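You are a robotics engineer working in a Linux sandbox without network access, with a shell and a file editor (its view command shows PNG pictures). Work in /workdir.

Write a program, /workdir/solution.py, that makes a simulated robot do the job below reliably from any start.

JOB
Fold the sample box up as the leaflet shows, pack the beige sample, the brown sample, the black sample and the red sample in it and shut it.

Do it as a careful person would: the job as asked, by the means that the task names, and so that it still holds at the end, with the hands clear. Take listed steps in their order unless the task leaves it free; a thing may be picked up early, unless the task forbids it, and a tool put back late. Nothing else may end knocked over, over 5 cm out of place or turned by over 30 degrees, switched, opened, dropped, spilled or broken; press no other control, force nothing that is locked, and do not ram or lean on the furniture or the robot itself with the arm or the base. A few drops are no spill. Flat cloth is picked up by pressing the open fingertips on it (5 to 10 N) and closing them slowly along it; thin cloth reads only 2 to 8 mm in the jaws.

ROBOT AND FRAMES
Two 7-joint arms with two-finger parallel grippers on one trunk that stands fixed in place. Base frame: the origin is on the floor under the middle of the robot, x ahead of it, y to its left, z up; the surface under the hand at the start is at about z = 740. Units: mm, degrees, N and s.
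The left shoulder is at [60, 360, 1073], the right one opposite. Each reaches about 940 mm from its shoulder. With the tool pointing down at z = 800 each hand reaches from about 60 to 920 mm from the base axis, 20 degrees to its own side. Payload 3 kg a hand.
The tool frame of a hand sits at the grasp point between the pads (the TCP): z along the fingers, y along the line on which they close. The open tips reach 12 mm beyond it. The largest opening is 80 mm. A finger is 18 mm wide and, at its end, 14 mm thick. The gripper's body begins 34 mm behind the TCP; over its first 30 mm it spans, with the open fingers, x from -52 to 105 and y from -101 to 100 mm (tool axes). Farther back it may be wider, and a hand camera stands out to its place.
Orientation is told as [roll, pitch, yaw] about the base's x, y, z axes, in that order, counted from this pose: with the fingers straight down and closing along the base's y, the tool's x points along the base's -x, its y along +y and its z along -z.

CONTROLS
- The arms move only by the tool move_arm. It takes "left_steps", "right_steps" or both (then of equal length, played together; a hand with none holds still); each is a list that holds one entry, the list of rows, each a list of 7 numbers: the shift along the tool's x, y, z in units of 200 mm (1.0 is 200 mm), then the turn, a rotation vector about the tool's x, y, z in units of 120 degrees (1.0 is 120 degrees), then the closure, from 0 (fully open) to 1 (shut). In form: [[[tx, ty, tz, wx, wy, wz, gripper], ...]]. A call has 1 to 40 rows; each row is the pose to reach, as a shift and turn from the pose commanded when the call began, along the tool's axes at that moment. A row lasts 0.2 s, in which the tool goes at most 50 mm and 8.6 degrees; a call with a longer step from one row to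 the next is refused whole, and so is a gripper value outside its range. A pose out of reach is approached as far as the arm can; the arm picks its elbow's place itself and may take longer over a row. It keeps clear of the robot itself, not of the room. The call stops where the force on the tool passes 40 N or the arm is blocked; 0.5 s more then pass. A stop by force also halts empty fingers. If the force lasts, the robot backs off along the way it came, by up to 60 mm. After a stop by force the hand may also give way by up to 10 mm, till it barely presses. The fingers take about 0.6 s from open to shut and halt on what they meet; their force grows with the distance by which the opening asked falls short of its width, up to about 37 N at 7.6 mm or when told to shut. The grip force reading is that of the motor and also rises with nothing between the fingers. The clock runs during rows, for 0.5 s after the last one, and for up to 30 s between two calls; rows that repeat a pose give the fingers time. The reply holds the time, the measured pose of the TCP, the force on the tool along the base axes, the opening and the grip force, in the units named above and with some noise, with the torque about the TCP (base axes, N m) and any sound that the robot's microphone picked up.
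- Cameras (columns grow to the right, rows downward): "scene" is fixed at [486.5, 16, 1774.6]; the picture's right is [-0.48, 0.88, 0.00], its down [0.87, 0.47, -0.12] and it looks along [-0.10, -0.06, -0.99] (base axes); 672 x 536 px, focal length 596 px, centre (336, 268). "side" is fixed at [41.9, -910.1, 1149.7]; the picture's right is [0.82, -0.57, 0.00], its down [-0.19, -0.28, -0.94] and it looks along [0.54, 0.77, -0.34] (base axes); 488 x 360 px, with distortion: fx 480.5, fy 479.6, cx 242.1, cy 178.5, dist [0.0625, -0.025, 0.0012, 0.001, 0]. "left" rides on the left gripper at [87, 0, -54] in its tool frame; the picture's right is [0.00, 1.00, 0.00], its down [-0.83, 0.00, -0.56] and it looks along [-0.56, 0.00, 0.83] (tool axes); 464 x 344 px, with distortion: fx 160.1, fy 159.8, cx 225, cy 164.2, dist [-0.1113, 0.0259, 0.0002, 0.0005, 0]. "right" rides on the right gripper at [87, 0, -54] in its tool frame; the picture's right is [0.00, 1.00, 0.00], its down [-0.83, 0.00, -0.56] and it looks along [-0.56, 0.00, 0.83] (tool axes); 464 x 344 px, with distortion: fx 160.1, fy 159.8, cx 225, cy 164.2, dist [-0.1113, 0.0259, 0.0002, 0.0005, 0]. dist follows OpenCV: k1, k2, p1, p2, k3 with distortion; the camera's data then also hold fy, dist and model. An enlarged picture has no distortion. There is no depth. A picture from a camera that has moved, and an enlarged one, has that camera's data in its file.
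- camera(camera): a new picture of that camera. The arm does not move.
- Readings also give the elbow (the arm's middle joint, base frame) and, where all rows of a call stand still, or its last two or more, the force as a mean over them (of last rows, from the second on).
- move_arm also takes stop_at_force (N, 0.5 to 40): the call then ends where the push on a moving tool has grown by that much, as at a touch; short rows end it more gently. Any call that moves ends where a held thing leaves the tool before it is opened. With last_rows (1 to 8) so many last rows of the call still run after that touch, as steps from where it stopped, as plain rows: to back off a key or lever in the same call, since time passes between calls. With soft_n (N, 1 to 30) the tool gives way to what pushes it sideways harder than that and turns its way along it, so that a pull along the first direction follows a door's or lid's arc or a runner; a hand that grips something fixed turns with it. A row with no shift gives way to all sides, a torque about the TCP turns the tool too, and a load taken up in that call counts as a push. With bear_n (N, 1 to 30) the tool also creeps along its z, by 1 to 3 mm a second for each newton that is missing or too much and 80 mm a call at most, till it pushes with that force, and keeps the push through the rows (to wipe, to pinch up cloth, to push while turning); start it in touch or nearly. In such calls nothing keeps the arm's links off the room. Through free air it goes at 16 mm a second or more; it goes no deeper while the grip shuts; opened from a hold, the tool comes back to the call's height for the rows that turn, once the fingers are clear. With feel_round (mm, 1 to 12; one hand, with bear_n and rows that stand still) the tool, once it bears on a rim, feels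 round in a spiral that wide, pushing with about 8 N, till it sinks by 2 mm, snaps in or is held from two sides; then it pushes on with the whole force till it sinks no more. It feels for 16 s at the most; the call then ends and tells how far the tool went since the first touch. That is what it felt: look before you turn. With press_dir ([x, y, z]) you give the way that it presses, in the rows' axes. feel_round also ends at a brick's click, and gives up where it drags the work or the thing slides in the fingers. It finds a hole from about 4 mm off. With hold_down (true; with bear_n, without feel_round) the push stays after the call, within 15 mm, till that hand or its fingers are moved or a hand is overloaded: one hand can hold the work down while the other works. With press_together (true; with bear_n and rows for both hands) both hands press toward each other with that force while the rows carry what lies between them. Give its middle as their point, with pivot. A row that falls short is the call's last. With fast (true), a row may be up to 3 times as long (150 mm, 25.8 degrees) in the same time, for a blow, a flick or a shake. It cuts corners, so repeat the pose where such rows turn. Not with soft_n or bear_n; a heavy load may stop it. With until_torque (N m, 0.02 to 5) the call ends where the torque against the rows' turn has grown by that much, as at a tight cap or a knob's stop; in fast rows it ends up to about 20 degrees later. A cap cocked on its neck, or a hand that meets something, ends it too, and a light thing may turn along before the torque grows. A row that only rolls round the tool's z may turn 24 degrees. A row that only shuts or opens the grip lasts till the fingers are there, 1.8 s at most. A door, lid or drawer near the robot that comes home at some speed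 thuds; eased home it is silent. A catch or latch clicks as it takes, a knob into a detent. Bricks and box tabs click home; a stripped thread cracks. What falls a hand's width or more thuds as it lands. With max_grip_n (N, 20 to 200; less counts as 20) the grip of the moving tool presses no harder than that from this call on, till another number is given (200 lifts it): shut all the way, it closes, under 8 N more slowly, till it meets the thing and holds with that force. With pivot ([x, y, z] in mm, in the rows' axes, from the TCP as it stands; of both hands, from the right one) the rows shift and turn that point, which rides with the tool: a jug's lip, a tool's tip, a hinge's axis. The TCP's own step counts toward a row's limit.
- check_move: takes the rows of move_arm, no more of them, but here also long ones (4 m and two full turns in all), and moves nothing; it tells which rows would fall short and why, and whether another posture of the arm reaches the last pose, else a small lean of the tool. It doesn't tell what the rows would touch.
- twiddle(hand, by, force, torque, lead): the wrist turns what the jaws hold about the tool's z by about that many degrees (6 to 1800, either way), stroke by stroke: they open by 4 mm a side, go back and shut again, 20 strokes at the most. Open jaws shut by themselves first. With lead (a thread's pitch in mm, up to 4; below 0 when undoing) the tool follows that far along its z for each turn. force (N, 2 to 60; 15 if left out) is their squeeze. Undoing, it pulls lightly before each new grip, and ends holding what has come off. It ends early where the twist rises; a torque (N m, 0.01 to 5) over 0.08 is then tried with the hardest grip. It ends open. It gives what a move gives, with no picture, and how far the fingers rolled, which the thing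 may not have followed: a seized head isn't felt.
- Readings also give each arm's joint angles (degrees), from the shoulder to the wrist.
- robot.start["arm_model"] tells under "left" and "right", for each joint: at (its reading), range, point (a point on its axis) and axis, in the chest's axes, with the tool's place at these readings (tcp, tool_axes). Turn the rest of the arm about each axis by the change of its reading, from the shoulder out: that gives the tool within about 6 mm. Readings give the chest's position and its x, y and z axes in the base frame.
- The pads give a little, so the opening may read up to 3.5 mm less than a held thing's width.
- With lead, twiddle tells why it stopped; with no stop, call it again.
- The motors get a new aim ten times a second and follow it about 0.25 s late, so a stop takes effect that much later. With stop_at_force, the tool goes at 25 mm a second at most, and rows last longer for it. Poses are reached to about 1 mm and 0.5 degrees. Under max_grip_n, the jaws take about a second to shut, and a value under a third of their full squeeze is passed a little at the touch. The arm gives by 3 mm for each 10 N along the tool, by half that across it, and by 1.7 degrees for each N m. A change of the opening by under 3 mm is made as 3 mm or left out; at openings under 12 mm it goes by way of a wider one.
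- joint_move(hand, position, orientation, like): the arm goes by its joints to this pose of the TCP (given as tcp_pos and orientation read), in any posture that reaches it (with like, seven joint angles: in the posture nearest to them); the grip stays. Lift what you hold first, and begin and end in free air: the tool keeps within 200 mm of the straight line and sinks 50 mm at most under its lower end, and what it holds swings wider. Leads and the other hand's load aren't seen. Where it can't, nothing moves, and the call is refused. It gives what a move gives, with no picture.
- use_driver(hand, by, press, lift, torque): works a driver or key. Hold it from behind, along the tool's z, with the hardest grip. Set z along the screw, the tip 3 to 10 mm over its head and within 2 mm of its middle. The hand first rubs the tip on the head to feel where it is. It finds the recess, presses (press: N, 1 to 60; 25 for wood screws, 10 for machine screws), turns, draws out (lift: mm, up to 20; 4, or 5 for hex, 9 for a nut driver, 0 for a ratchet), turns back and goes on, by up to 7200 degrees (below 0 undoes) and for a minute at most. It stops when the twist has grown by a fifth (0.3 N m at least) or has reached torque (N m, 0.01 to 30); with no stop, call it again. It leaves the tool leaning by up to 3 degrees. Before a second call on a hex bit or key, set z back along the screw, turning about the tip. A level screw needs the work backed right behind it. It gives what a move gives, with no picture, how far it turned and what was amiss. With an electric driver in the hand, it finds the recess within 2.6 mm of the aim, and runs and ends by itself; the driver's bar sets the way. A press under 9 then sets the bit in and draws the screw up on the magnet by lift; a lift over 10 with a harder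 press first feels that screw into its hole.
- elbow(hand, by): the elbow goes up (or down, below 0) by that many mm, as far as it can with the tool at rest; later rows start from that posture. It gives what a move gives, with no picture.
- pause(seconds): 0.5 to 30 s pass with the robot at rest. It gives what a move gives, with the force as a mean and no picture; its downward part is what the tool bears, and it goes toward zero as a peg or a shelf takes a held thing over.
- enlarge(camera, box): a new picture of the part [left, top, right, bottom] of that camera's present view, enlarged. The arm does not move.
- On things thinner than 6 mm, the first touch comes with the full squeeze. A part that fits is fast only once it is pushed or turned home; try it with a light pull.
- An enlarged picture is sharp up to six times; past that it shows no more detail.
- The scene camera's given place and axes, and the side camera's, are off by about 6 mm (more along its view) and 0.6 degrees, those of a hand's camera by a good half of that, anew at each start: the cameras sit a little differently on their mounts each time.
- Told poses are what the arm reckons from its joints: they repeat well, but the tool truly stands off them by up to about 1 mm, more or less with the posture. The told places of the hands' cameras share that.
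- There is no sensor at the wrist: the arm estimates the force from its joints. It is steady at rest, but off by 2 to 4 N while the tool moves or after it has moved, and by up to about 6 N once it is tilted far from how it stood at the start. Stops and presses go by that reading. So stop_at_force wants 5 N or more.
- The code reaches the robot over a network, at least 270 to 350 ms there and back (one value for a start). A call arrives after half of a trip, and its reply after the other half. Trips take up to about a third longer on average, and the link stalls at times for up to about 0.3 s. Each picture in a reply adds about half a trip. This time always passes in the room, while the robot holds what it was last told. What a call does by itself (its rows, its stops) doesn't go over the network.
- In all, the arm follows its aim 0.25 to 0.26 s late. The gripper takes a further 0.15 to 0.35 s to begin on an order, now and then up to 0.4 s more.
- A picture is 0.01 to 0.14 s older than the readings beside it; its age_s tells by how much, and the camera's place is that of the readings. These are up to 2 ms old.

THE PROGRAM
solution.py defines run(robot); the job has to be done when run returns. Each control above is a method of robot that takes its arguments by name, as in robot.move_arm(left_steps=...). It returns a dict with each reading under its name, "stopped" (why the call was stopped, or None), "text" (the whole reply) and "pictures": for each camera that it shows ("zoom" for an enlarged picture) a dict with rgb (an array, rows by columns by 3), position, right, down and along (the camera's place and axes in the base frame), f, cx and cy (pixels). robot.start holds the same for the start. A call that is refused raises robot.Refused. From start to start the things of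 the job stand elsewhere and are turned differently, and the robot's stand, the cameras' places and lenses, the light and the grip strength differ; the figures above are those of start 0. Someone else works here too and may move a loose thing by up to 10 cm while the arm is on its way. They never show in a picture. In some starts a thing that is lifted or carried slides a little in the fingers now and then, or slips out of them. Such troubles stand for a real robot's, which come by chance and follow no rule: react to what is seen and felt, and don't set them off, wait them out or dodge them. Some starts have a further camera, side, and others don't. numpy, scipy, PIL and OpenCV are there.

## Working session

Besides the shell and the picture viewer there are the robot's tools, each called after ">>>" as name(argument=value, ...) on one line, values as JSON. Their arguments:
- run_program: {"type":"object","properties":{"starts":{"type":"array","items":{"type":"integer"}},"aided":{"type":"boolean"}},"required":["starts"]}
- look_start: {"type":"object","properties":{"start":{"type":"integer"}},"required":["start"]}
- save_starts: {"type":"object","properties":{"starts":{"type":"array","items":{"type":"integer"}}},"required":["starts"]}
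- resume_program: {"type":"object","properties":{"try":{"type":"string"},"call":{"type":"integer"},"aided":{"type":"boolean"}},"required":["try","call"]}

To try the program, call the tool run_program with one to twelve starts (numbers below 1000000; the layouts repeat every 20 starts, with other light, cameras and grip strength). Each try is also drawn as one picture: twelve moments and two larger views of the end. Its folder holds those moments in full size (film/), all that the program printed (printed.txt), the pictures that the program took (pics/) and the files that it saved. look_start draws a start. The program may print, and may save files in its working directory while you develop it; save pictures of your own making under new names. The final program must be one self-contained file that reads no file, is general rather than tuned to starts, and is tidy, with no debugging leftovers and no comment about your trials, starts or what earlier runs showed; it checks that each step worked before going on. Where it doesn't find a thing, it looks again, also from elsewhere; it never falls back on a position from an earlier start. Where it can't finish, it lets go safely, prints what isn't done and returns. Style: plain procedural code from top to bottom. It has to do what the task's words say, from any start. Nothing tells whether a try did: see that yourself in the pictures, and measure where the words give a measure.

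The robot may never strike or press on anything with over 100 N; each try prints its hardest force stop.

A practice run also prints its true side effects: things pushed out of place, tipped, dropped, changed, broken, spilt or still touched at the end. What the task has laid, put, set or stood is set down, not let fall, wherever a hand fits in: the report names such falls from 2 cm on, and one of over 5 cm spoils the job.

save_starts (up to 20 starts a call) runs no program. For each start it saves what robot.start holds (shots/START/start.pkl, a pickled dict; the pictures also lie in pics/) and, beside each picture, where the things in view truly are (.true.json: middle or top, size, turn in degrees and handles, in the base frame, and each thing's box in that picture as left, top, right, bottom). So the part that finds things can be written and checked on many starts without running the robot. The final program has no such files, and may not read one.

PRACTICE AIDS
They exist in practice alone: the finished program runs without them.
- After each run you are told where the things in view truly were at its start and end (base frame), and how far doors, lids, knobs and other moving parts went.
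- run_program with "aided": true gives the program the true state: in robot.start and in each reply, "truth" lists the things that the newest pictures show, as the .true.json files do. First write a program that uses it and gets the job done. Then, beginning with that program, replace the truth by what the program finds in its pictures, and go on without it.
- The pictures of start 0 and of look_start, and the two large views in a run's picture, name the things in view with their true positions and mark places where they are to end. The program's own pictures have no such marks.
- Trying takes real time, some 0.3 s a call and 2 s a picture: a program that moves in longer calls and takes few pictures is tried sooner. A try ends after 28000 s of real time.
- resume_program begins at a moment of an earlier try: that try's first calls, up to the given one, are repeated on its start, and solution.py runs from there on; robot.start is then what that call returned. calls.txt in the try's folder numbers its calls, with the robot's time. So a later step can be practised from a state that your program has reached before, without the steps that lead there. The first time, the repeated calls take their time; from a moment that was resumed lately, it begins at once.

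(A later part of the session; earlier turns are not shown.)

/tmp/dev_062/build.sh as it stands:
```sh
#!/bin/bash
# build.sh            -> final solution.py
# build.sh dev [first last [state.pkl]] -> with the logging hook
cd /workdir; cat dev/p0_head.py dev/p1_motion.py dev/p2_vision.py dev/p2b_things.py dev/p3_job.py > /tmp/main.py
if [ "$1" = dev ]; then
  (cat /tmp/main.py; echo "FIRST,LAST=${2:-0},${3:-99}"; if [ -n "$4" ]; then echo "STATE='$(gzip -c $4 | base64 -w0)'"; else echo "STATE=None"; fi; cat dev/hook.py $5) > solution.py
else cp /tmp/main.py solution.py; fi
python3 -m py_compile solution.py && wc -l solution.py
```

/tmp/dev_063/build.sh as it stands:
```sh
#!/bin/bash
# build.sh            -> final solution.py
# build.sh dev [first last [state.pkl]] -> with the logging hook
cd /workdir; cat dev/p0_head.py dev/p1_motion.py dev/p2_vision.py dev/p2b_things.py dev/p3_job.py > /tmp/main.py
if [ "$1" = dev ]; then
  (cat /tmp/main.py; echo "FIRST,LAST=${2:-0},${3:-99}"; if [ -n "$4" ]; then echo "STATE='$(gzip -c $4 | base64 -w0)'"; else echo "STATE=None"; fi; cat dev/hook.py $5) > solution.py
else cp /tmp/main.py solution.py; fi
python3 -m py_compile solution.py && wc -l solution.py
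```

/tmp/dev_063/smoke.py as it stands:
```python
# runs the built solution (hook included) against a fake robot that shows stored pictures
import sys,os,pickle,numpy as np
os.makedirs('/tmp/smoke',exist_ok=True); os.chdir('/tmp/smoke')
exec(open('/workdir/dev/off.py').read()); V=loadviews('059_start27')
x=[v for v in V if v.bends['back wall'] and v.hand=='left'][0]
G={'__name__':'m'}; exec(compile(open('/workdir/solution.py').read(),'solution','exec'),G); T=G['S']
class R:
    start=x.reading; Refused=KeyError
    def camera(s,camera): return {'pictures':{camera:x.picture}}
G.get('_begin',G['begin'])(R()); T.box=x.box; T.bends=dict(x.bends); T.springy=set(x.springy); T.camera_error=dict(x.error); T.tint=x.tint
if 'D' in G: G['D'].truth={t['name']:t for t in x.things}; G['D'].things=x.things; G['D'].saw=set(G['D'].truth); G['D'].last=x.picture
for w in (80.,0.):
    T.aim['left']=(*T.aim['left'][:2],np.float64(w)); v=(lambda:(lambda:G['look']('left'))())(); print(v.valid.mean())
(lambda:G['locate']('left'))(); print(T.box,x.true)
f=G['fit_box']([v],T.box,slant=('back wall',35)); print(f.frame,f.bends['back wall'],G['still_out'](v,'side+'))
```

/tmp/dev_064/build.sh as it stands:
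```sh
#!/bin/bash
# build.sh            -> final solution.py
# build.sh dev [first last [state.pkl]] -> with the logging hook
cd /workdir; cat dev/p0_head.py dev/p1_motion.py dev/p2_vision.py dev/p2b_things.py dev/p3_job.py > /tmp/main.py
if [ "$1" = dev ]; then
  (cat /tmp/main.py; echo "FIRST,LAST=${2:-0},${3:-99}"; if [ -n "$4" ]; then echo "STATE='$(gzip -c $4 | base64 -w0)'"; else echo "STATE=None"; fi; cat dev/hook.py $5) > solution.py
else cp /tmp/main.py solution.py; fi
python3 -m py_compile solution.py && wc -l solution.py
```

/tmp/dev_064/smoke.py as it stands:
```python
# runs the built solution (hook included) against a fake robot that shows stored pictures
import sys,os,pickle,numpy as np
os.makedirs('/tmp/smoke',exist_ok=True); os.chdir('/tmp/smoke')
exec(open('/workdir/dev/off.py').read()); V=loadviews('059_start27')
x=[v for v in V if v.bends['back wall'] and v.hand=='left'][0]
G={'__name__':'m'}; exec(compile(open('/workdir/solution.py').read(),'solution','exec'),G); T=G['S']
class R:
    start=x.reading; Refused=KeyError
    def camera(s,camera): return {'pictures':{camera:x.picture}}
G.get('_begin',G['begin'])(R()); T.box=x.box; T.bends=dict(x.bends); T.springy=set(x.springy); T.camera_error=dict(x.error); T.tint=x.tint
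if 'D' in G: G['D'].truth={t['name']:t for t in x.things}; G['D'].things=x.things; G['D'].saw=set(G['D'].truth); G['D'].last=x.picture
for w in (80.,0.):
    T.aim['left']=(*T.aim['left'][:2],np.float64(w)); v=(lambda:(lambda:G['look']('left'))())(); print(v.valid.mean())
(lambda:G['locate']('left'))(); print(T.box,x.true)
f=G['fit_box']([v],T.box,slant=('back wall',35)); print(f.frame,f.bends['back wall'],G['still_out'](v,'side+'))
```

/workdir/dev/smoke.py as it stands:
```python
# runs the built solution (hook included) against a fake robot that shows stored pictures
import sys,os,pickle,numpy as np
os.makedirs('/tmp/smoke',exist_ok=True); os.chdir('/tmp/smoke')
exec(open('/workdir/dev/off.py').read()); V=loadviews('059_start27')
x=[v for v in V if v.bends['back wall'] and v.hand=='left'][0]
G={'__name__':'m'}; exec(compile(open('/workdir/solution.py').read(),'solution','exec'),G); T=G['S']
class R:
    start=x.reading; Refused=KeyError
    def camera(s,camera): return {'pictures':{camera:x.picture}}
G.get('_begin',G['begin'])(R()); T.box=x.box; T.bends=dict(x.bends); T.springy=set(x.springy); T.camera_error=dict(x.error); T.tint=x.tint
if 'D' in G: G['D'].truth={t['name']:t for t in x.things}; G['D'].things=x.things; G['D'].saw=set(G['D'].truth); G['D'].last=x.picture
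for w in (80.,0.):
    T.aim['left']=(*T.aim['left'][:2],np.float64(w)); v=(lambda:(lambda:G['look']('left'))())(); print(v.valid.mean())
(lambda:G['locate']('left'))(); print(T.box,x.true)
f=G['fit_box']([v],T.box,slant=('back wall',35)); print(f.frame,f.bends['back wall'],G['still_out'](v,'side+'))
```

>>> run_program(starts=[125,165,130,161,179,160], aided=true)

```text
start 125: the program ran to its end; ended at 1122 s after 501 calls; force stops 1, the hardest at 40 N; side effects: none; picture: runs/076_start125/film.png
truly, at the start (base frame, mm): sample box middle [388.0, -197.0, 741.0], turned 174.0 degrees; sample middle [542.0, 206.0, 749.0], turned 38.0 degrees; sample box inside top [388.0, -199.0, 743.0], turned 174.0 degrees; sample middle [336.0, 262.0, 749.0], turned 175.0 degrees; sample middle [448.0, 137.0, 749.0], turned 74.0 degrees; sample middle [356.0, 118.0, 749.0], turned -160.0 degrees; sample box left side middle [498.0, -209.0, 741.0], turned to 0.0 degrees (shut 90.0, open 0.0); leaflet middle [706.0, -84.0, 873.0], turned -83.0 degrees; sample box left back ear middle [486.0, -313.0, 741.0], turned to 0.0 degrees (shut 90.0, open 0.0); sample box left front ear middle [509.0, -102.0, 741.0], turned to -0.0 degrees (shut 90.0, open 0.0); sample box back wall middle [377.0, -302.0, 741.0], turned to -0.0 degrees (shut 90.0, open 0.0); sample box left lid wing middle [465.0, -415.0, 741.0], turned to 0.0 degrees (shut 90.0, open 0.0); sample box inner wall middle [405.0, -40.0, 741.0], turned to 0.0 degrees (shut 90.0, open 0.0); sample box front wall middle [400.0, -93.0, 741.0], turned to -0.0 degrees (shut 90.0, open 0.0); sample box wall top middle [403.0, -66.0, 741.0], turned to -0.0 degrees (shut 90.0, open 0.0); sample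 box lid middle [366.0, -401.0, 741.0], turned to 0.0 degrees (shut 90.0, open 0.0)
truly, at the end (base frame, mm): sample box middle [371.0, 3.0, 741.0], turned 178.0 degrees; sample middle [317.0, 12.0, 752.0], turned 89.0 degrees; sample box inside top [371.0, 1.0, 743.0], turned 178.0 degrees; sample middle [372.0, 11.0, 752.0], turned -92.0 degrees; sample middle [424.0, 9.0, 752.0], turned 88.0 degrees; sample middle [370.0, -49.0, 752.0], turned 180.0 degrees; sample box wall top middle [373.0, 81.0, 789.0], turned to 82.1 degrees (shut 90.0, open 0.0); sample box left front ear middle [430.0, 80.0, 765.0], turned to 89.6 degrees (shut 90.0, open 0.0); sample box front wall middle [373.0, 85.0, 765.0], turned to 89.4 degrees (shut 90.0, open 0.0); sample box inner wall middle [373.0, 78.0, 766.0], turned to 97.0 degrees (shut 90.0, open 0.0); sample box lid flap middle [373.0, 73.0, 763.0], turned to 84.9 degrees (shut 90.0, open 0.0); sample box right front ear middle [315.0, 83.0, 765.0], turned to 89.6 degrees (shut 90.0, open 0.0); sample box left side middle [457.0, 1.0, 765.0], turned to 89.7 degrees (shut 90.0, open 0.0); sample box left lid wing middle [452.0, -4.0, 767.0], turned to 91.0 degrees (shut 90.0, open 0.0); sample box lid middle [371.0, -4.0, 785.0], turned to 94.8 degrees (shut 90.0, open 0.0); sample box left back ear middle [429.0, -77.0, 765.0], turned to 89.4 degrees (shut 90.0, open 0.0)
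truly, parts that move: sample box left side turns from 90 (shut) to 0 (open) degrees: 0 at the start, 0 to 155.3 on the way, 89.7 at the end; sample box left back ear turns from 90 (shut) to 0 (open) degrees: 0 at the start, -60.8 to 159.1 on the way, 89.4 at the end; sample box left front ear turns from 90 (shut) to 0 (open) degrees: -0 at the start, -60 to 158.4 on the way, 89.6 at the end; sample box back wall turns from 90 (shut) to 0 (open) degrees: -0 at the start, -0 to 90.6 on the way, 87.5 at the end; sample box left lid wing turns from 90 (shut) to 0 (open) degrees: 0 at the start, 0 to 154.5 on the way, 91 at the end; sample box inner wall turns from 90 (shut) to 0 (open) degrees: 0 at the start, 0 to 110.4 on the way, 97 at the end; sample box front wall turns from 90 (shut) to 0 (open) degrees: -0 at the start, -0 to 91.2 on the way, 89.4 at the end; sample box wall top turns from 90 (shut) to 0 (open) degrees: -0 at the start, -0.4 to 97.5 on the way, 82.1 at the end
fold a side up: injected 3
fold the near wing: injected 3
fold the flap: injected 1
fold the flap: injected 3
The box is folded, packed and shut.

start 165: the program ran to its end; ended at 1201 s after 560 calls; force stops 7, the hardest at 40 N; side effects: none; picture: runs/076_start165/film.png
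truly, at the start (base frame, mm): sample box middle [388.0, -197.0, 741.0], turned 174.0 degrees; sample middle [542.0, 206.0, 749.0], turned 38.0 degrees; sample box inside top [388.0, -199.0, 743.0], turned 174.0 degrees; sample middle [336.0, 262.0, 749.0], turned 175.0 degrees; sample middle [448.0, 137.0, 749.0], turned 74.0 degrees; sample middle [356.0, 118.0, 749.0], turned -160.0 degrees; leaflet middle [706.0, -83.0, 873.0], turned -83.0 degrees; sample box left side middle [498.0, -209.0, 741.0], turned to 0.0 degrees (shut 90.0, open 0.0); sample box left back ear middle [486.0, -313.0, 741.0], turned to 0.0 degrees (shut 90.0, open 0.0); sample box left front ear middle [509.0, -102.0, 741.0], turned to -0.0 degrees (shut 90.0, open 0.0); sample box left lid wing middle [465.0, -415.0, 741.0], turned to 0.0 degrees (shut 90.0, open 0.0); sample box back wall middle [377.0, -302.0, 741.0], turned to -0.0 degrees (shut 90.0, open 0.0); sample box front wall middle [400.0, -92.0, 741.0], turned to -0.0 degrees (shut 90.0, open 0.0); sample box lid middle [366.0, -401.0, 741.0], turned to 0.0 degrees (shut 90.0, open 0.0); sample box wall top middle [403.0, -66.0, 741.0], turned to -0.0 degrees (shut 90.0, open 0.0); sample box inner wall middle [406.0, -39.0, 741.0], turned to 0.0 degrees (shut 90.0, open 0.0)
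truly, at the end (base frame, mm): sample box middle [363.0, 14.0, 741.0], turned 178.0 degrees; sample middle [310.0, 27.0, 752.0], turned 88.0 degrees; sample box inside top [363.0, 13.0, 743.0], turned 178.0 degrees; sample middle [367.0, 25.0, 752.0], turned -92.0 degrees; sample middle [416.0, 21.0, 752.0], turned 87.0 degrees; sample middle [361.0, -37.0, 752.0], turned 176.0 degrees; sample box wall top middle [366.0, 93.0, 789.0], turned to 87.2 degrees (shut 90.0, open 0.0); sample box left front ear middle [424.0, 91.0, 765.0], turned to 89.6 degrees (shut 90.0, open 0.0); sample box front wall middle [366.0, 96.0, 765.0], turned to 89.4 degrees (shut 90.0, open 0.0); sample box inner wall middle [366.0, 89.0, 766.0], turned to 92.0 degrees (shut 90.0, open 0.0); sample box lid flap middle [366.0, 85.0, 769.0], turned to 86.8 degrees (shut 90.0, open 0.0); sample box right front ear middle [309.0, 95.0, 765.0], turned to 89.6 degrees (shut 90.0, open 0.0); sample box left side middle [450.0, 11.0, 765.0], turned to 89.5 degrees (shut 90.0, open 0.0); sample box left lid wing middle [444.0, 7.0, 770.0], turned to 92.2 degrees (shut 90.0, open 0.0); sample box lid middle [363.0, 7.0, 788.0], turned to 92.7 degrees (shut 90.0, open 0.0); sample box right lid wing middle [282.0, 13.0, 770.0], turned to 92.4 degrees (shut 90.0, open 0.0)
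truly, parts that move: sample box left side turns from 90 (shut) to 0 (open) degrees: 0 at the start, 0 to 154.6 on the way, 89.5 at the end; sample box left back ear turns from 90 (shut) to 0 (open) degrees: 0 at the start, -58.7 to 158.1 on the way, 89.4 at the end; sample box left front ear turns from 90 (shut) to 0 (open) degrees: -0 at the start, -57 to 157.4 on the way, 89.6 at the end; sample box left lid wing turns from 90 (shut) to 0 (open) degrees: 0 at the start, 0 to 156.4 on the way, 92.2 at the end; sample box back wall turns from 90 (shut) to 0 (open) degrees: -0 at the start, -0.1 to 90.7 on the way, 87.3 at the end; sample box front wall turns from 90 (shut) to 0 (open) degrees: -0 at the start, -0 to 91.2 on the way, 89.4 at the end; sample box lid turns from 90 (shut) to 0 (open) degrees: 0 at the start, -2.3 to 93.3 on the way, 92.7 at the end; sample box wall top turns from 90 (shut) to 0 (open) degrees: -0 at the start, -0.6 to 98.1 on the way, 87.2 at the end
fold a side up: injected 3
fold the near wing: injected 3
fold the flap: injected 1
fold the flap: injected 3
fold the flap: stopped in row 6 (right hand): the force on the tool passed its limit at 40 N (the readings are from after the stop); the commanded pose is now the measured one
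The box is folded, packed and shut.

start 130: the program ran to its end; ended at 1097 s after 493 calls; force stops 3, the hardest at 41 N; side effects: none; picture: runs/076_start130/film.png
truly, at the start (base frame, mm): sample box middle [433.0, -218.0, 741.0], turned 162.0 degrees; sample middle [584.0, 112.0, 749.0], turned -11.0 degrees; sample box inside top [432.0, -220.0, 743.0], turned 162.0 degrees; sample middle [447.0, 320.0, 749.0], turned -104.0 degrees; sample middle [462.0, 149.0, 749.0], turned -7.0 degrees; sample middle [339.0, 40.0, 749.0], turned -68.0 degrees; sample box left side middle [538.0, -252.0, 741.0], turned to 0.0 degrees (shut 90.0, open 0.0); sample box left front ear middle [570.0, -149.0, 741.0], turned to -0.0 degrees (shut 90.0, open 0.0); sample box left back ear middle [505.0, -351.0, 741.0], turned to 0.0 degrees (shut 90.0, open 0.0); sample box front wall middle [465.0, -118.0, 741.0], turned to -0.0 degrees (shut 90.0, open 0.0); leaflet middle [815.0, -184.0, 873.0], turned -82.0 degrees; sample box wall top middle [473.0, -92.0, 741.0], turned to -0.0 degrees (shut 90.0, open 0.0); sample box back wall middle [400.0, -318.0, 741.0], turned to -0.0 degrees (shut 90.0, open 0.0); sample box inner wall middle [481.0, -67.0, 741.0], turned to 0.0 degrees (shut 90.0, open 0.0); sample box left lid wing middle [464.0, -447.0, 741.0], turned to 0.0 degrees (shut 90.0, open 0.0); sample box right side middle [328.0, -184.0, 741.0], turned to 0.0 degrees (shut 90.0, open 0.0)
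truly, at the end (base frame, mm): sample box middle [449.0, -12.0, 741.0], turned 177.0 degrees; sample middle [398.0, 0.0, 752.0], turned 86.0 degrees; sample box inside top [449.0, -14.0, 743.0], turned 177.0 degrees; sample middle [451.0, -3.0, 752.0], turned -92.0 degrees; sample middle [504.0, -7.0, 752.0], turned 87.0 degrees; sample middle [446.0, -62.0, 752.0], turned 175.0 degrees; sample box wall top middle [454.0, 67.0, 789.0], turned to 86.9 degrees (shut 90.0, open 0.0); sample box front wall middle [454.0, 70.0, 765.0], turned to 89.4 degrees (shut 90.0, open 0.0); sample box inner wall middle [453.0, 63.0, 766.0], turned to 92.2 degrees (shut 90.0, open 0.0); sample box left front ear middle [511.0, 63.0, 765.0], turned to 89.6 degrees (shut 90.0, open 0.0); sample box right front ear middle [396.0, 70.0, 765.0], turned to 89.6 degrees (shut 90.0, open 0.0); sample box lid flap middle [453.0, 58.0, 763.0], turned to 85.3 degrees (shut 90.0, open 0.0); sample box lid middle [449.0, -19.0, 785.0], turned to 94.5 degrees (shut 90.0, open 0.0); sample box back wall middle [444.0, -94.0, 765.0], turned to 88.0 degrees (shut 90.0, open 0.0); sample box left back ear middle [505.0, -94.0, 765.0], turned to 89.4 degrees (shut 90.0, open 0.0); sample box left side middle [536.0, -17.0, 765.0], turned to 89.6 degrees (shut 90.0, open 0.0)
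truly, parts that move: sample box left side turns from 90 (shut) to 0 (open) degrees: 0 at the start, 0 to 152.6 on the way, 89.6 at the end; sample box left front ear turns from 90 (shut) to 0 (open) degrees: -0 at the start, -51.2 to 157.3 on the way, 89.6 at the end; sample box left back ear turns from 90 (shut) to 0 (open) degrees: 0 at the start, -51.2 to 155.1 on the way, 89.4 at the end; sample box front wall turns from 90 (shut) to 0 (open) degrees: -0 at the start, -0 to 91.4 on the way, 89.4 at the end; sample box wall top turns from 90 (shut) to 0 (open) degrees: -0 at the start, -0.4 to 97.4 on the way, 86.9 at the end; sample box back wall turns from 90 (shut) to 0 (open) degrees: -0 at the start, -0 to 90.7 on the way, 88 at the end; sample box inner wall turns from 90 (shut) to 0 (open) degrees: 0 at the start, 0 to 109.5 on the way, 92.2 at the end; sample box left lid wing turns from 90 (shut) to 0 (open) degrees: 0 at the start, 0 to 155.8 on the way, 91.8 at the end
fold a side up: injected 1
lock the front wall: stopped in row 4 (left hand): the force on the tool passed its limit at 40 N (the readings are from after the stop); the commanded pose is now the measured one
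fold the far wing: injected 4
fold the flap: injected 4
The box is folded, packed and shut.

start 161: the program ran to its end; ended at 1127 s after 519 calls; force stops 5, the hardest at 40 N; side effects: none; picture: runs/076_start161/film.png
truly, at the start (base frame, mm): sample box middle [358.0, -285.0, 741.0], turned -177.0 degrees; sample middle [443.0, -17.0, 749.0], turned -157.0 degrees; sample box inside top [358.0, -287.0, 743.0], turned -177.0 degrees; sample middle [361.0, 87.0, 749.0], turned -63.0 degrees; sample middle [345.0, 219.0, 749.0], turned 116.0 degrees; sample middle [609.0, 140.0, 749.0], turned 36.0 degrees; sample box left side middle [468.0, -280.0, 741.0], turned to 0.0 degrees (shut 90.0, open 0.0); sample box left back ear middle [473.0, -384.0, 741.0], turned to 0.0 degrees (shut 90.0, open 0.0); sample box left front ear middle [463.0, -172.0, 741.0], turned to -0.0 degrees (shut 90.0, open 0.0); leaflet middle [734.0, -181.0, 873.0], turned -90.0 degrees; sample box back wall middle [363.0, -390.0, 741.0], turned to -0.0 degrees (shut 90.0, open 0.0); sample box front wall middle [353.0, -180.0, 741.0], turned to -0.0 degrees (shut 90.0, open 0.0); sample box wall top middle [352.0, -153.0, 741.0], turned to -0.0 degrees (shut 90.0, open 0.0); sample box left lid wing middle [468.0, -488.0, 741.0], turned to 0.0 degrees (shut 90.0, open 0.0); sample box inner wall middle [351.0, -126.0, 741.0], turned to 0.0 degrees (shut 90.0, open 0.0); sample box lid middle [368.0, -490.0, 741.0], turned to 0.0 degrees (shut 90.0, open 0.0)
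truly, at the end (base frame, mm): sample box middle [396.0, -11.0, 741.0], turned -179.0 degrees; sample middle [343.0, -2.0, 752.0], turned -89.0 degrees; sample box inside top [396.0, -12.0, 743.0], turned -179.0 degrees; sample middle [396.0, -3.0, 752.0], turned -89.0 degrees; sample middle [449.0, -2.0, 752.0], turned 91.0 degrees; sample middle [396.0, -61.0, 752.0], turned 1.0 degrees; sample box wall top middle [395.0, 68.0, 789.0], turned to 86.5 degrees (shut 90.0, open 0.0); sample box left front ear middle [452.0, 68.0, 765.0], turned to 89.6 degrees (shut 90.0, open 0.0); sample box front wall middle [395.0, 71.0, 765.0], turned to 89.4 degrees (shut 90.0, open 0.0); sample box inner wall middle [395.0, 64.0, 766.0], turned to 92.6 degrees (shut 90.0, open 0.0); sample box lid flap middle [395.0, 60.0, 764.0], turned to 85.1 degrees (shut 90.0, open 0.0); sample box right front ear middle [337.0, 67.0, 765.0], turned to 89.6 degrees (shut 90.0, open 0.0); leaflet middle [734.0, -181.0, 873.0], turned -90.0 degrees; sample box left side middle [482.0, -10.0, 765.0], turned to 89.8 degrees (shut 90.0, open 0.0); sample box left lid wing middle [477.0, -14.0, 768.0], turned to 90.8 degrees (shut 90.0, open 0.0); sample box lid middle [396.0, -18.0, 786.0], turned to 94.6 degrees (shut 90.0, open 0.0)
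truly, parts that move: sample box left side turns from 90 (shut) to 0 (open) degrees: 0 at the start, 0 to 157.3 on the way, 89.8 at the end; sample box left back ear turns from 90 (shut) to 0 (open) degrees: 0 at the start, -67.3 to 159.9 on the way, 89.4 at the end; sample box left front ear turns from 90 (shut) to 0 (open) degrees: -0 at the start, -67.3 to 156.3 on the way, 89.6 at the end; sample box back wall turns from 90 (shut) to 0 (open) degrees: -0 at the start, -0 to 90.7 on the way, 87.5 at the end; sample box front wall turns from 90 (shut) to 0 (open) degrees: -0 at the start, -0 to 90.7 on the way, 89.4 at the end; sample box wall top turns from 90 (shut) to 0 (open) degrees: -0 at the start, -0.5 to 98 on the way, 86.5 at the end; sample box left lid wing turns from 90 (shut) to 0 (open) degrees: 0 at the start, 0 to 154.1 on the way, 90.8 at the end; sample box inner wall turns from 90 (shut) to 0 (open) degrees: 0 at the start, 0 to 109.8 on the way, 92.6 at the end
fold a side up: injected 3
fold the near wing: injected 3
fold the flap: injected 1
fold the flap: injected 3
The box is folded, packed and shut.

start 179: the program ran to its end; ended at 1046 s after 485 calls; force stops 0; side effects: none; picture: runs/076_start179/film.png
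truly, at the start (base frame, mm): sample box middle [660.0, -255.0, 741.0], turned 173.0 degrees; sample middle [799.0, 26.0, 749.0], turned 10.0 degrees; sample box inside top [660.0, -256.0, 743.0], turned 173.0 degrees; sample middle [615.0, 87.0, 749.0], turned -107.0 degrees; sample middle [643.0, 247.0, 749.0], turned -47.0 degrees; sample middle [765.0, 253.0, 749.0], turned -84.0 degrees; sample box right side middle [551.0, -242.0, 741.0], turned to 0.0 degrees (shut 90.0, open 0.0); sample box right front ear middle [563.0, -135.0, 741.0], turned to -0.0 degrees (shut 90.0, open 0.0); sample box right back ear middle [539.0, -346.0, 741.0], turned to 0.0 degrees (shut 90.0, open 0.0); sample box front wall middle [672.0, -150.0, 741.0], turned to -0.0 degrees (shut 90.0, open 0.0); sample box wall top middle [675.0, -123.0, 741.0], turned to -0.0 degrees (shut 90.0, open 0.0); sample box inner wall middle [678.0, -97.0, 741.0], turned to 0.0 degrees (shut 90.0, open 0.0); sample box back wall middle [648.0, -359.0, 741.0], turned to -0.0 degrees (shut 90.0, open 0.0); sample box right lid wing middle [537.0, -450.0, 741.0], turned to 0.0 degrees (shut 90.0, open 0.0); sample box left side middle [770.0, -267.0, 741.0], turned to 0.0 degrees (shut 90.0, open 0.0); sample box left front ear middle [782.0, -161.0, 741.0], turned to -0.0 degrees (shut 90.0, open 0.0)
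truly, at the end (base frame, mm): sample box middle [648.0, -13.0, 741.0], turned 178.0 degrees; sample middle [597.0, -3.0, 752.0], turned 89.0 degrees; sample box inside top [648.0, -15.0, 743.0], turned 178.0 degrees; sample middle [647.0, -4.0, 752.0], turned -92.0 degrees; sample middle [700.0, -6.0, 752.0], turned -92.0 degrees; sample middle [646.0, -63.0, 752.0], turned 178.0 degrees; sample box wall top middle [650.0, 65.0, 789.0], turned to 83.1 degrees (shut 90.0, open 0.0); sample box right front ear middle [593.0, 67.0, 765.0], turned to 89.6 degrees (shut 90.0, open 0.0); sample box front wall middle [650.0, 69.0, 765.0], turned to 89.4 degrees (shut 90.0, open 0.0); sample box inner wall middle [650.0, 62.0, 766.0], turned to 95.9 degrees (shut 90.0, open 0.0); sample box lid flap middle [650.0, 57.0, 771.0], turned to 87.5 degrees (shut 90.0, open 0.0); sample box left front ear middle [708.0, 64.0, 765.0], turned to 89.6 degrees (shut 90.0, open 0.0); sample box right lid wing middle [566.0, -14.0, 771.0], turned to 91.3 degrees (shut 90.0, open 0.0); sample box right side middle [561.0, -10.0, 765.0], turned to 89.5 degrees (shut 90.0, open 0.0); sample box lid middle [648.0, -20.0, 789.0], turned to 92.0 degrees (shut 90.0, open 0.0); sample box right back ear middle [585.0, -90.0, 765.0], turned to 89.4 degrees (shut 90.0, open 0.0)
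truly, parts that move: sample box right side turns from 90 (shut) to 0 (open) degrees: 0 at the start, 0 to 152.3 on the way, 89.5 at the end; sample box right front ear turns from 90 (shut) to 0 (open) degrees: -0 at the start, -50.7 to 157.4 on the way, 89.6 at the end; sample box right back ear turns from 90 (shut) to 0 (open) degrees: 0 at the start, -50.7 to 155.6 on the way, 89.4 at the end; sample box front wall turns from 90 (shut) to 0 (open) degrees: -0 at the start, -0 to 90.7 on the way, 89.4 at the end; sample box wall top turns from 90 (shut) to 0 (open) degrees: -0 at the start, -0.4 to 97.9 on the way, 83.1 at the end; sample box inner wall turns from 90 (shut) to 0 (open) degrees: 0 at the start, 0 to 107.3 on the way, 95.9 at the end; sample box back wall turns from 90 (shut) to 0 (open) degrees: -0 at the start, -0 to 90.6 on the way, 87.2 at the end; sample box right lid wing turns from 90 (shut) to 0 (open) degrees: 0 at the start, 0 to 155.1 on the way, 91.3 at the end
fold a side up: injected 1
fold the far wing: injected 4
fold the flap: injected 4
The box is folded, packed and shut.

start 160: the program ran to its end; ended at 1050 s after 475 calls; force stops 1, the hardest at 43 N; side effects: none; picture: runs/076_start160/film.png
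truly, at the start (base frame, mm): sample box middle [405.0, -167.0, 741.0], turned -169.0 degrees; sample middle [653.0, 170.0, 749.0], turned -1.0 degrees; sample box inside top [406.0, -168.0, 743.0], turned -169.0 degrees; sample middle [431.0, 160.0, 749.0], turned -92.0 degrees; sample middle [575.0, 78.0, 749.0], turned 35.0 degrees; sample middle [629.0, -69.0, 749.0], turned -152.0 degrees; sample box left back ear middle [533.0, -248.0, 741.0], turned to 0.0 degrees (shut 90.0, open 0.0); sample box back wall middle [426.0, -270.0, 741.0], turned to -0.0 degrees (shut 90.0, open 0.0); sample box left lid wing middle [544.0, -352.0, 741.0], turned to 0.0 degrees (shut 90.0, open 0.0); sample box lid middle [445.0, -368.0, 741.0], turned to 0.0 degrees (shut 90.0, open 0.0); leaflet middle [727.0, -374.0, 873.0], turned -98.0 degrees; sample box left side middle [513.0, -145.0, 741.0], turned to 0.0 degrees (shut 90.0, open 0.0); sample box lid flap middle [464.0, -462.0, 741.0], turned to 0.0 degrees (shut 90.0, open 0.0); sample box right back ear middle [318.0, -291.0, 741.0], turned to 0.0 degrees (shut 90.0, open 0.0); sample box right lid wing middle [348.0, -390.0, 741.0], turned to 0.0 degrees (shut 90.0, open 0.0); sample box right side middle [297.0, -188.0, 741.0], turned to 0.0 degrees (shut 90.0, open 0.0)
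truly, at the end (base frame, mm): sample box middle [410.0, -3.0, 741.0], turned -180.0 degrees; sample middle [357.0, 4.0, 752.0], turned 90.0 degrees; sample box inside top [410.0, -5.0, 743.0], turned -180.0 degrees; sample middle [410.0, 4.0, 752.0], turned -89.0 degrees; sample middle [462.0, 5.0, 752.0], turned 91.0 degrees; sample middle [410.0, -56.0, 752.0], turned -179.0 degrees; leaflet middle [727.0, -374.0, 873.0], turned -98.0 degrees; sample box wall top middle [409.0, 75.0, 789.0], turned to 81.5 degrees (shut 90.0, open 0.0); sample box left front ear middle [467.0, 76.0, 765.0], turned to 89.6 degrees (shut 90.0, open 0.0); sample box front wall middle [409.0, 79.0, 765.0], turned to 89.5 degrees (shut 90.0, open 0.0); sample box inner wall middle [409.0, 72.0, 766.0], turned to 97.5 degrees (shut 90.0, open 0.0); sample box lid flap middle [409.0, 67.0, 769.0], turned to 86.7 degrees (shut 90.0, open 0.0); sample box right front ear middle [352.0, 75.0, 765.0], turned to 89.6 degrees (shut 90.0, open 0.0); sample box lid middle [410.0, -10.0, 788.0], turned to 92.9 degrees (shut 90.0, open 0.0); sample box left side middle [496.0, -2.0, 765.0], turned to 89.5 degrees (shut 90.0, open 0.0); sample box left lid wing middle [491.0, -7.0, 770.0], turned to 91.2 degrees (shut 90.0, open 0.0)
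truly, parts that move: sample box left back ear turns from 90 (shut) to 0 (open) degrees: 0 at the start, -37.9 to 157.2 on the way, 89.4 at the end; sample box back wall turns from 90 (shut) to 0 (open) degrees: -0 at the start, -0.1 to 90.6 on the way, 87.3 at the end; sample box left lid wing turns from 90 (shut) to 0 (open) degrees: 0 at the start, 0 to 154.8 on the way, 91.2 at the end; sample box lid turns from 90 (shut) to 0 (open) degrees: 0 at the start, -0.9 to 93.3 on the way, 92.9 at the end; sample box left side turns from 90 (shut) to 0 (open) degrees: 0 at the start, 0 to 149.1 on the way, 89.5 at the end; sample box lid flap turns from 90 (shut) to 0 (open) degrees: 0 at the start, 0 to 135.6 on the way, 86.7 at the end; sample box right back ear turns from 90 (shut) to 0 (open) degrees: 0 at the start, -51.1 to 155.5 on the way, 89.4 at the end; sample box right lid wing turns from 90 (shut) to 0 (open) degrees: 0 at the start, 0 to 156.5 on the way, 92.3 at the end
fold a side up: injected 1
fold the far wing: injected 4
fold the flap: injected 4
The box is folded, packed and shut.
```

```bash
cd /workdir && dev/build.sh && awk 'length>120' solution.py | wc -l && python3 dev/smoke.py; wc -l solution.py; grep -n "truth\|inject\|hook\|pickle\|open(" solution.py | head -20
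```

```text
1489 solution.py
0
0.8980138
0.8165103
[436.65 -21.49  -2.59] [437.32 -20.88  -2.63]
[436.65 -21.5   -2.6 ] 35.0 False
1489 solution.py
1109:    """Lifts the front strip by its edge, hooks the front finger behind it and stands the wall up."""
1115:    def hook(out, height, x=45, to_far=0):
1122:    move("left", [finger(depth + 10, 60), hook(depth + 8, 60), hook(depth + 8, 6)], 20, rest=1)
1123:    move("left", [hook(96, 7), hook(82, 18), hook(66, 42), hook(42, 62, 52, 5), hook(14, 68, 58, 10),
1124:                  hook(0, 70, 58, 10)], 8, rest=15)
1125:    move("left", [hook(45, 66, 58, 10), hook(75, 66, 58, 10), hook(75, 130, 58, 10)], 15)
```

```bash
cd /workdir && cat dev/build.sh && cat /tmp/ends.py && ls runs | tail -10
```

```text
#!/bin/bash
# build.sh            -> final solution.py
# build.sh dev [first last [state.pkl]] -> with the logging hook
cd /workdir; cat dev/p0_head.py dev/p1_motion.py dev/p2_vision.py dev/p2b_things.py dev/p3_job.py > /tmp/main.py
if [ "$1" = dev ]; then
  (cat /tmp/main.py; echo "FIRST,LAST=${2:-0},${3:-99}"; if [ -n "$4" ]; then echo "STATE='$(gzip -c $4 | base64 -w0)'"; else echo "STATE=None"; fi; cat dev/hook.py $5) > solution.py
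else cp /tmp/main.py solution.py; fi
python3 -m py_compile solution.py && wc -l solution.py
import sys,glob
from PIL import Image, ImageDraw
ds=sorted(glob.glob(f'/workdir/runs/{sys.argv[1]}_start*'))
W,H=420,335
m=Image.new('RGB',(W*4,H*((len(ds)+3)//4)))
for i,d in enumerate(ds):
    im=Image.open(sorted(glob.glob(d+'/film/*.png'))[-1]).convert('RGB').resize((W,H),Image.LANCZOS)
    ImageDraw.Draw(im).text((4,4),d.split('start')[-1],fill=(255,255,0))
    m.paste(im,(i%4*W,i//4*H))
m.save('/tmp/v.png')
075_start160
075_start161
075_start165
075_start179
076_start125
076_start130
076_start160
076_start161
076_start165
076_start179
```

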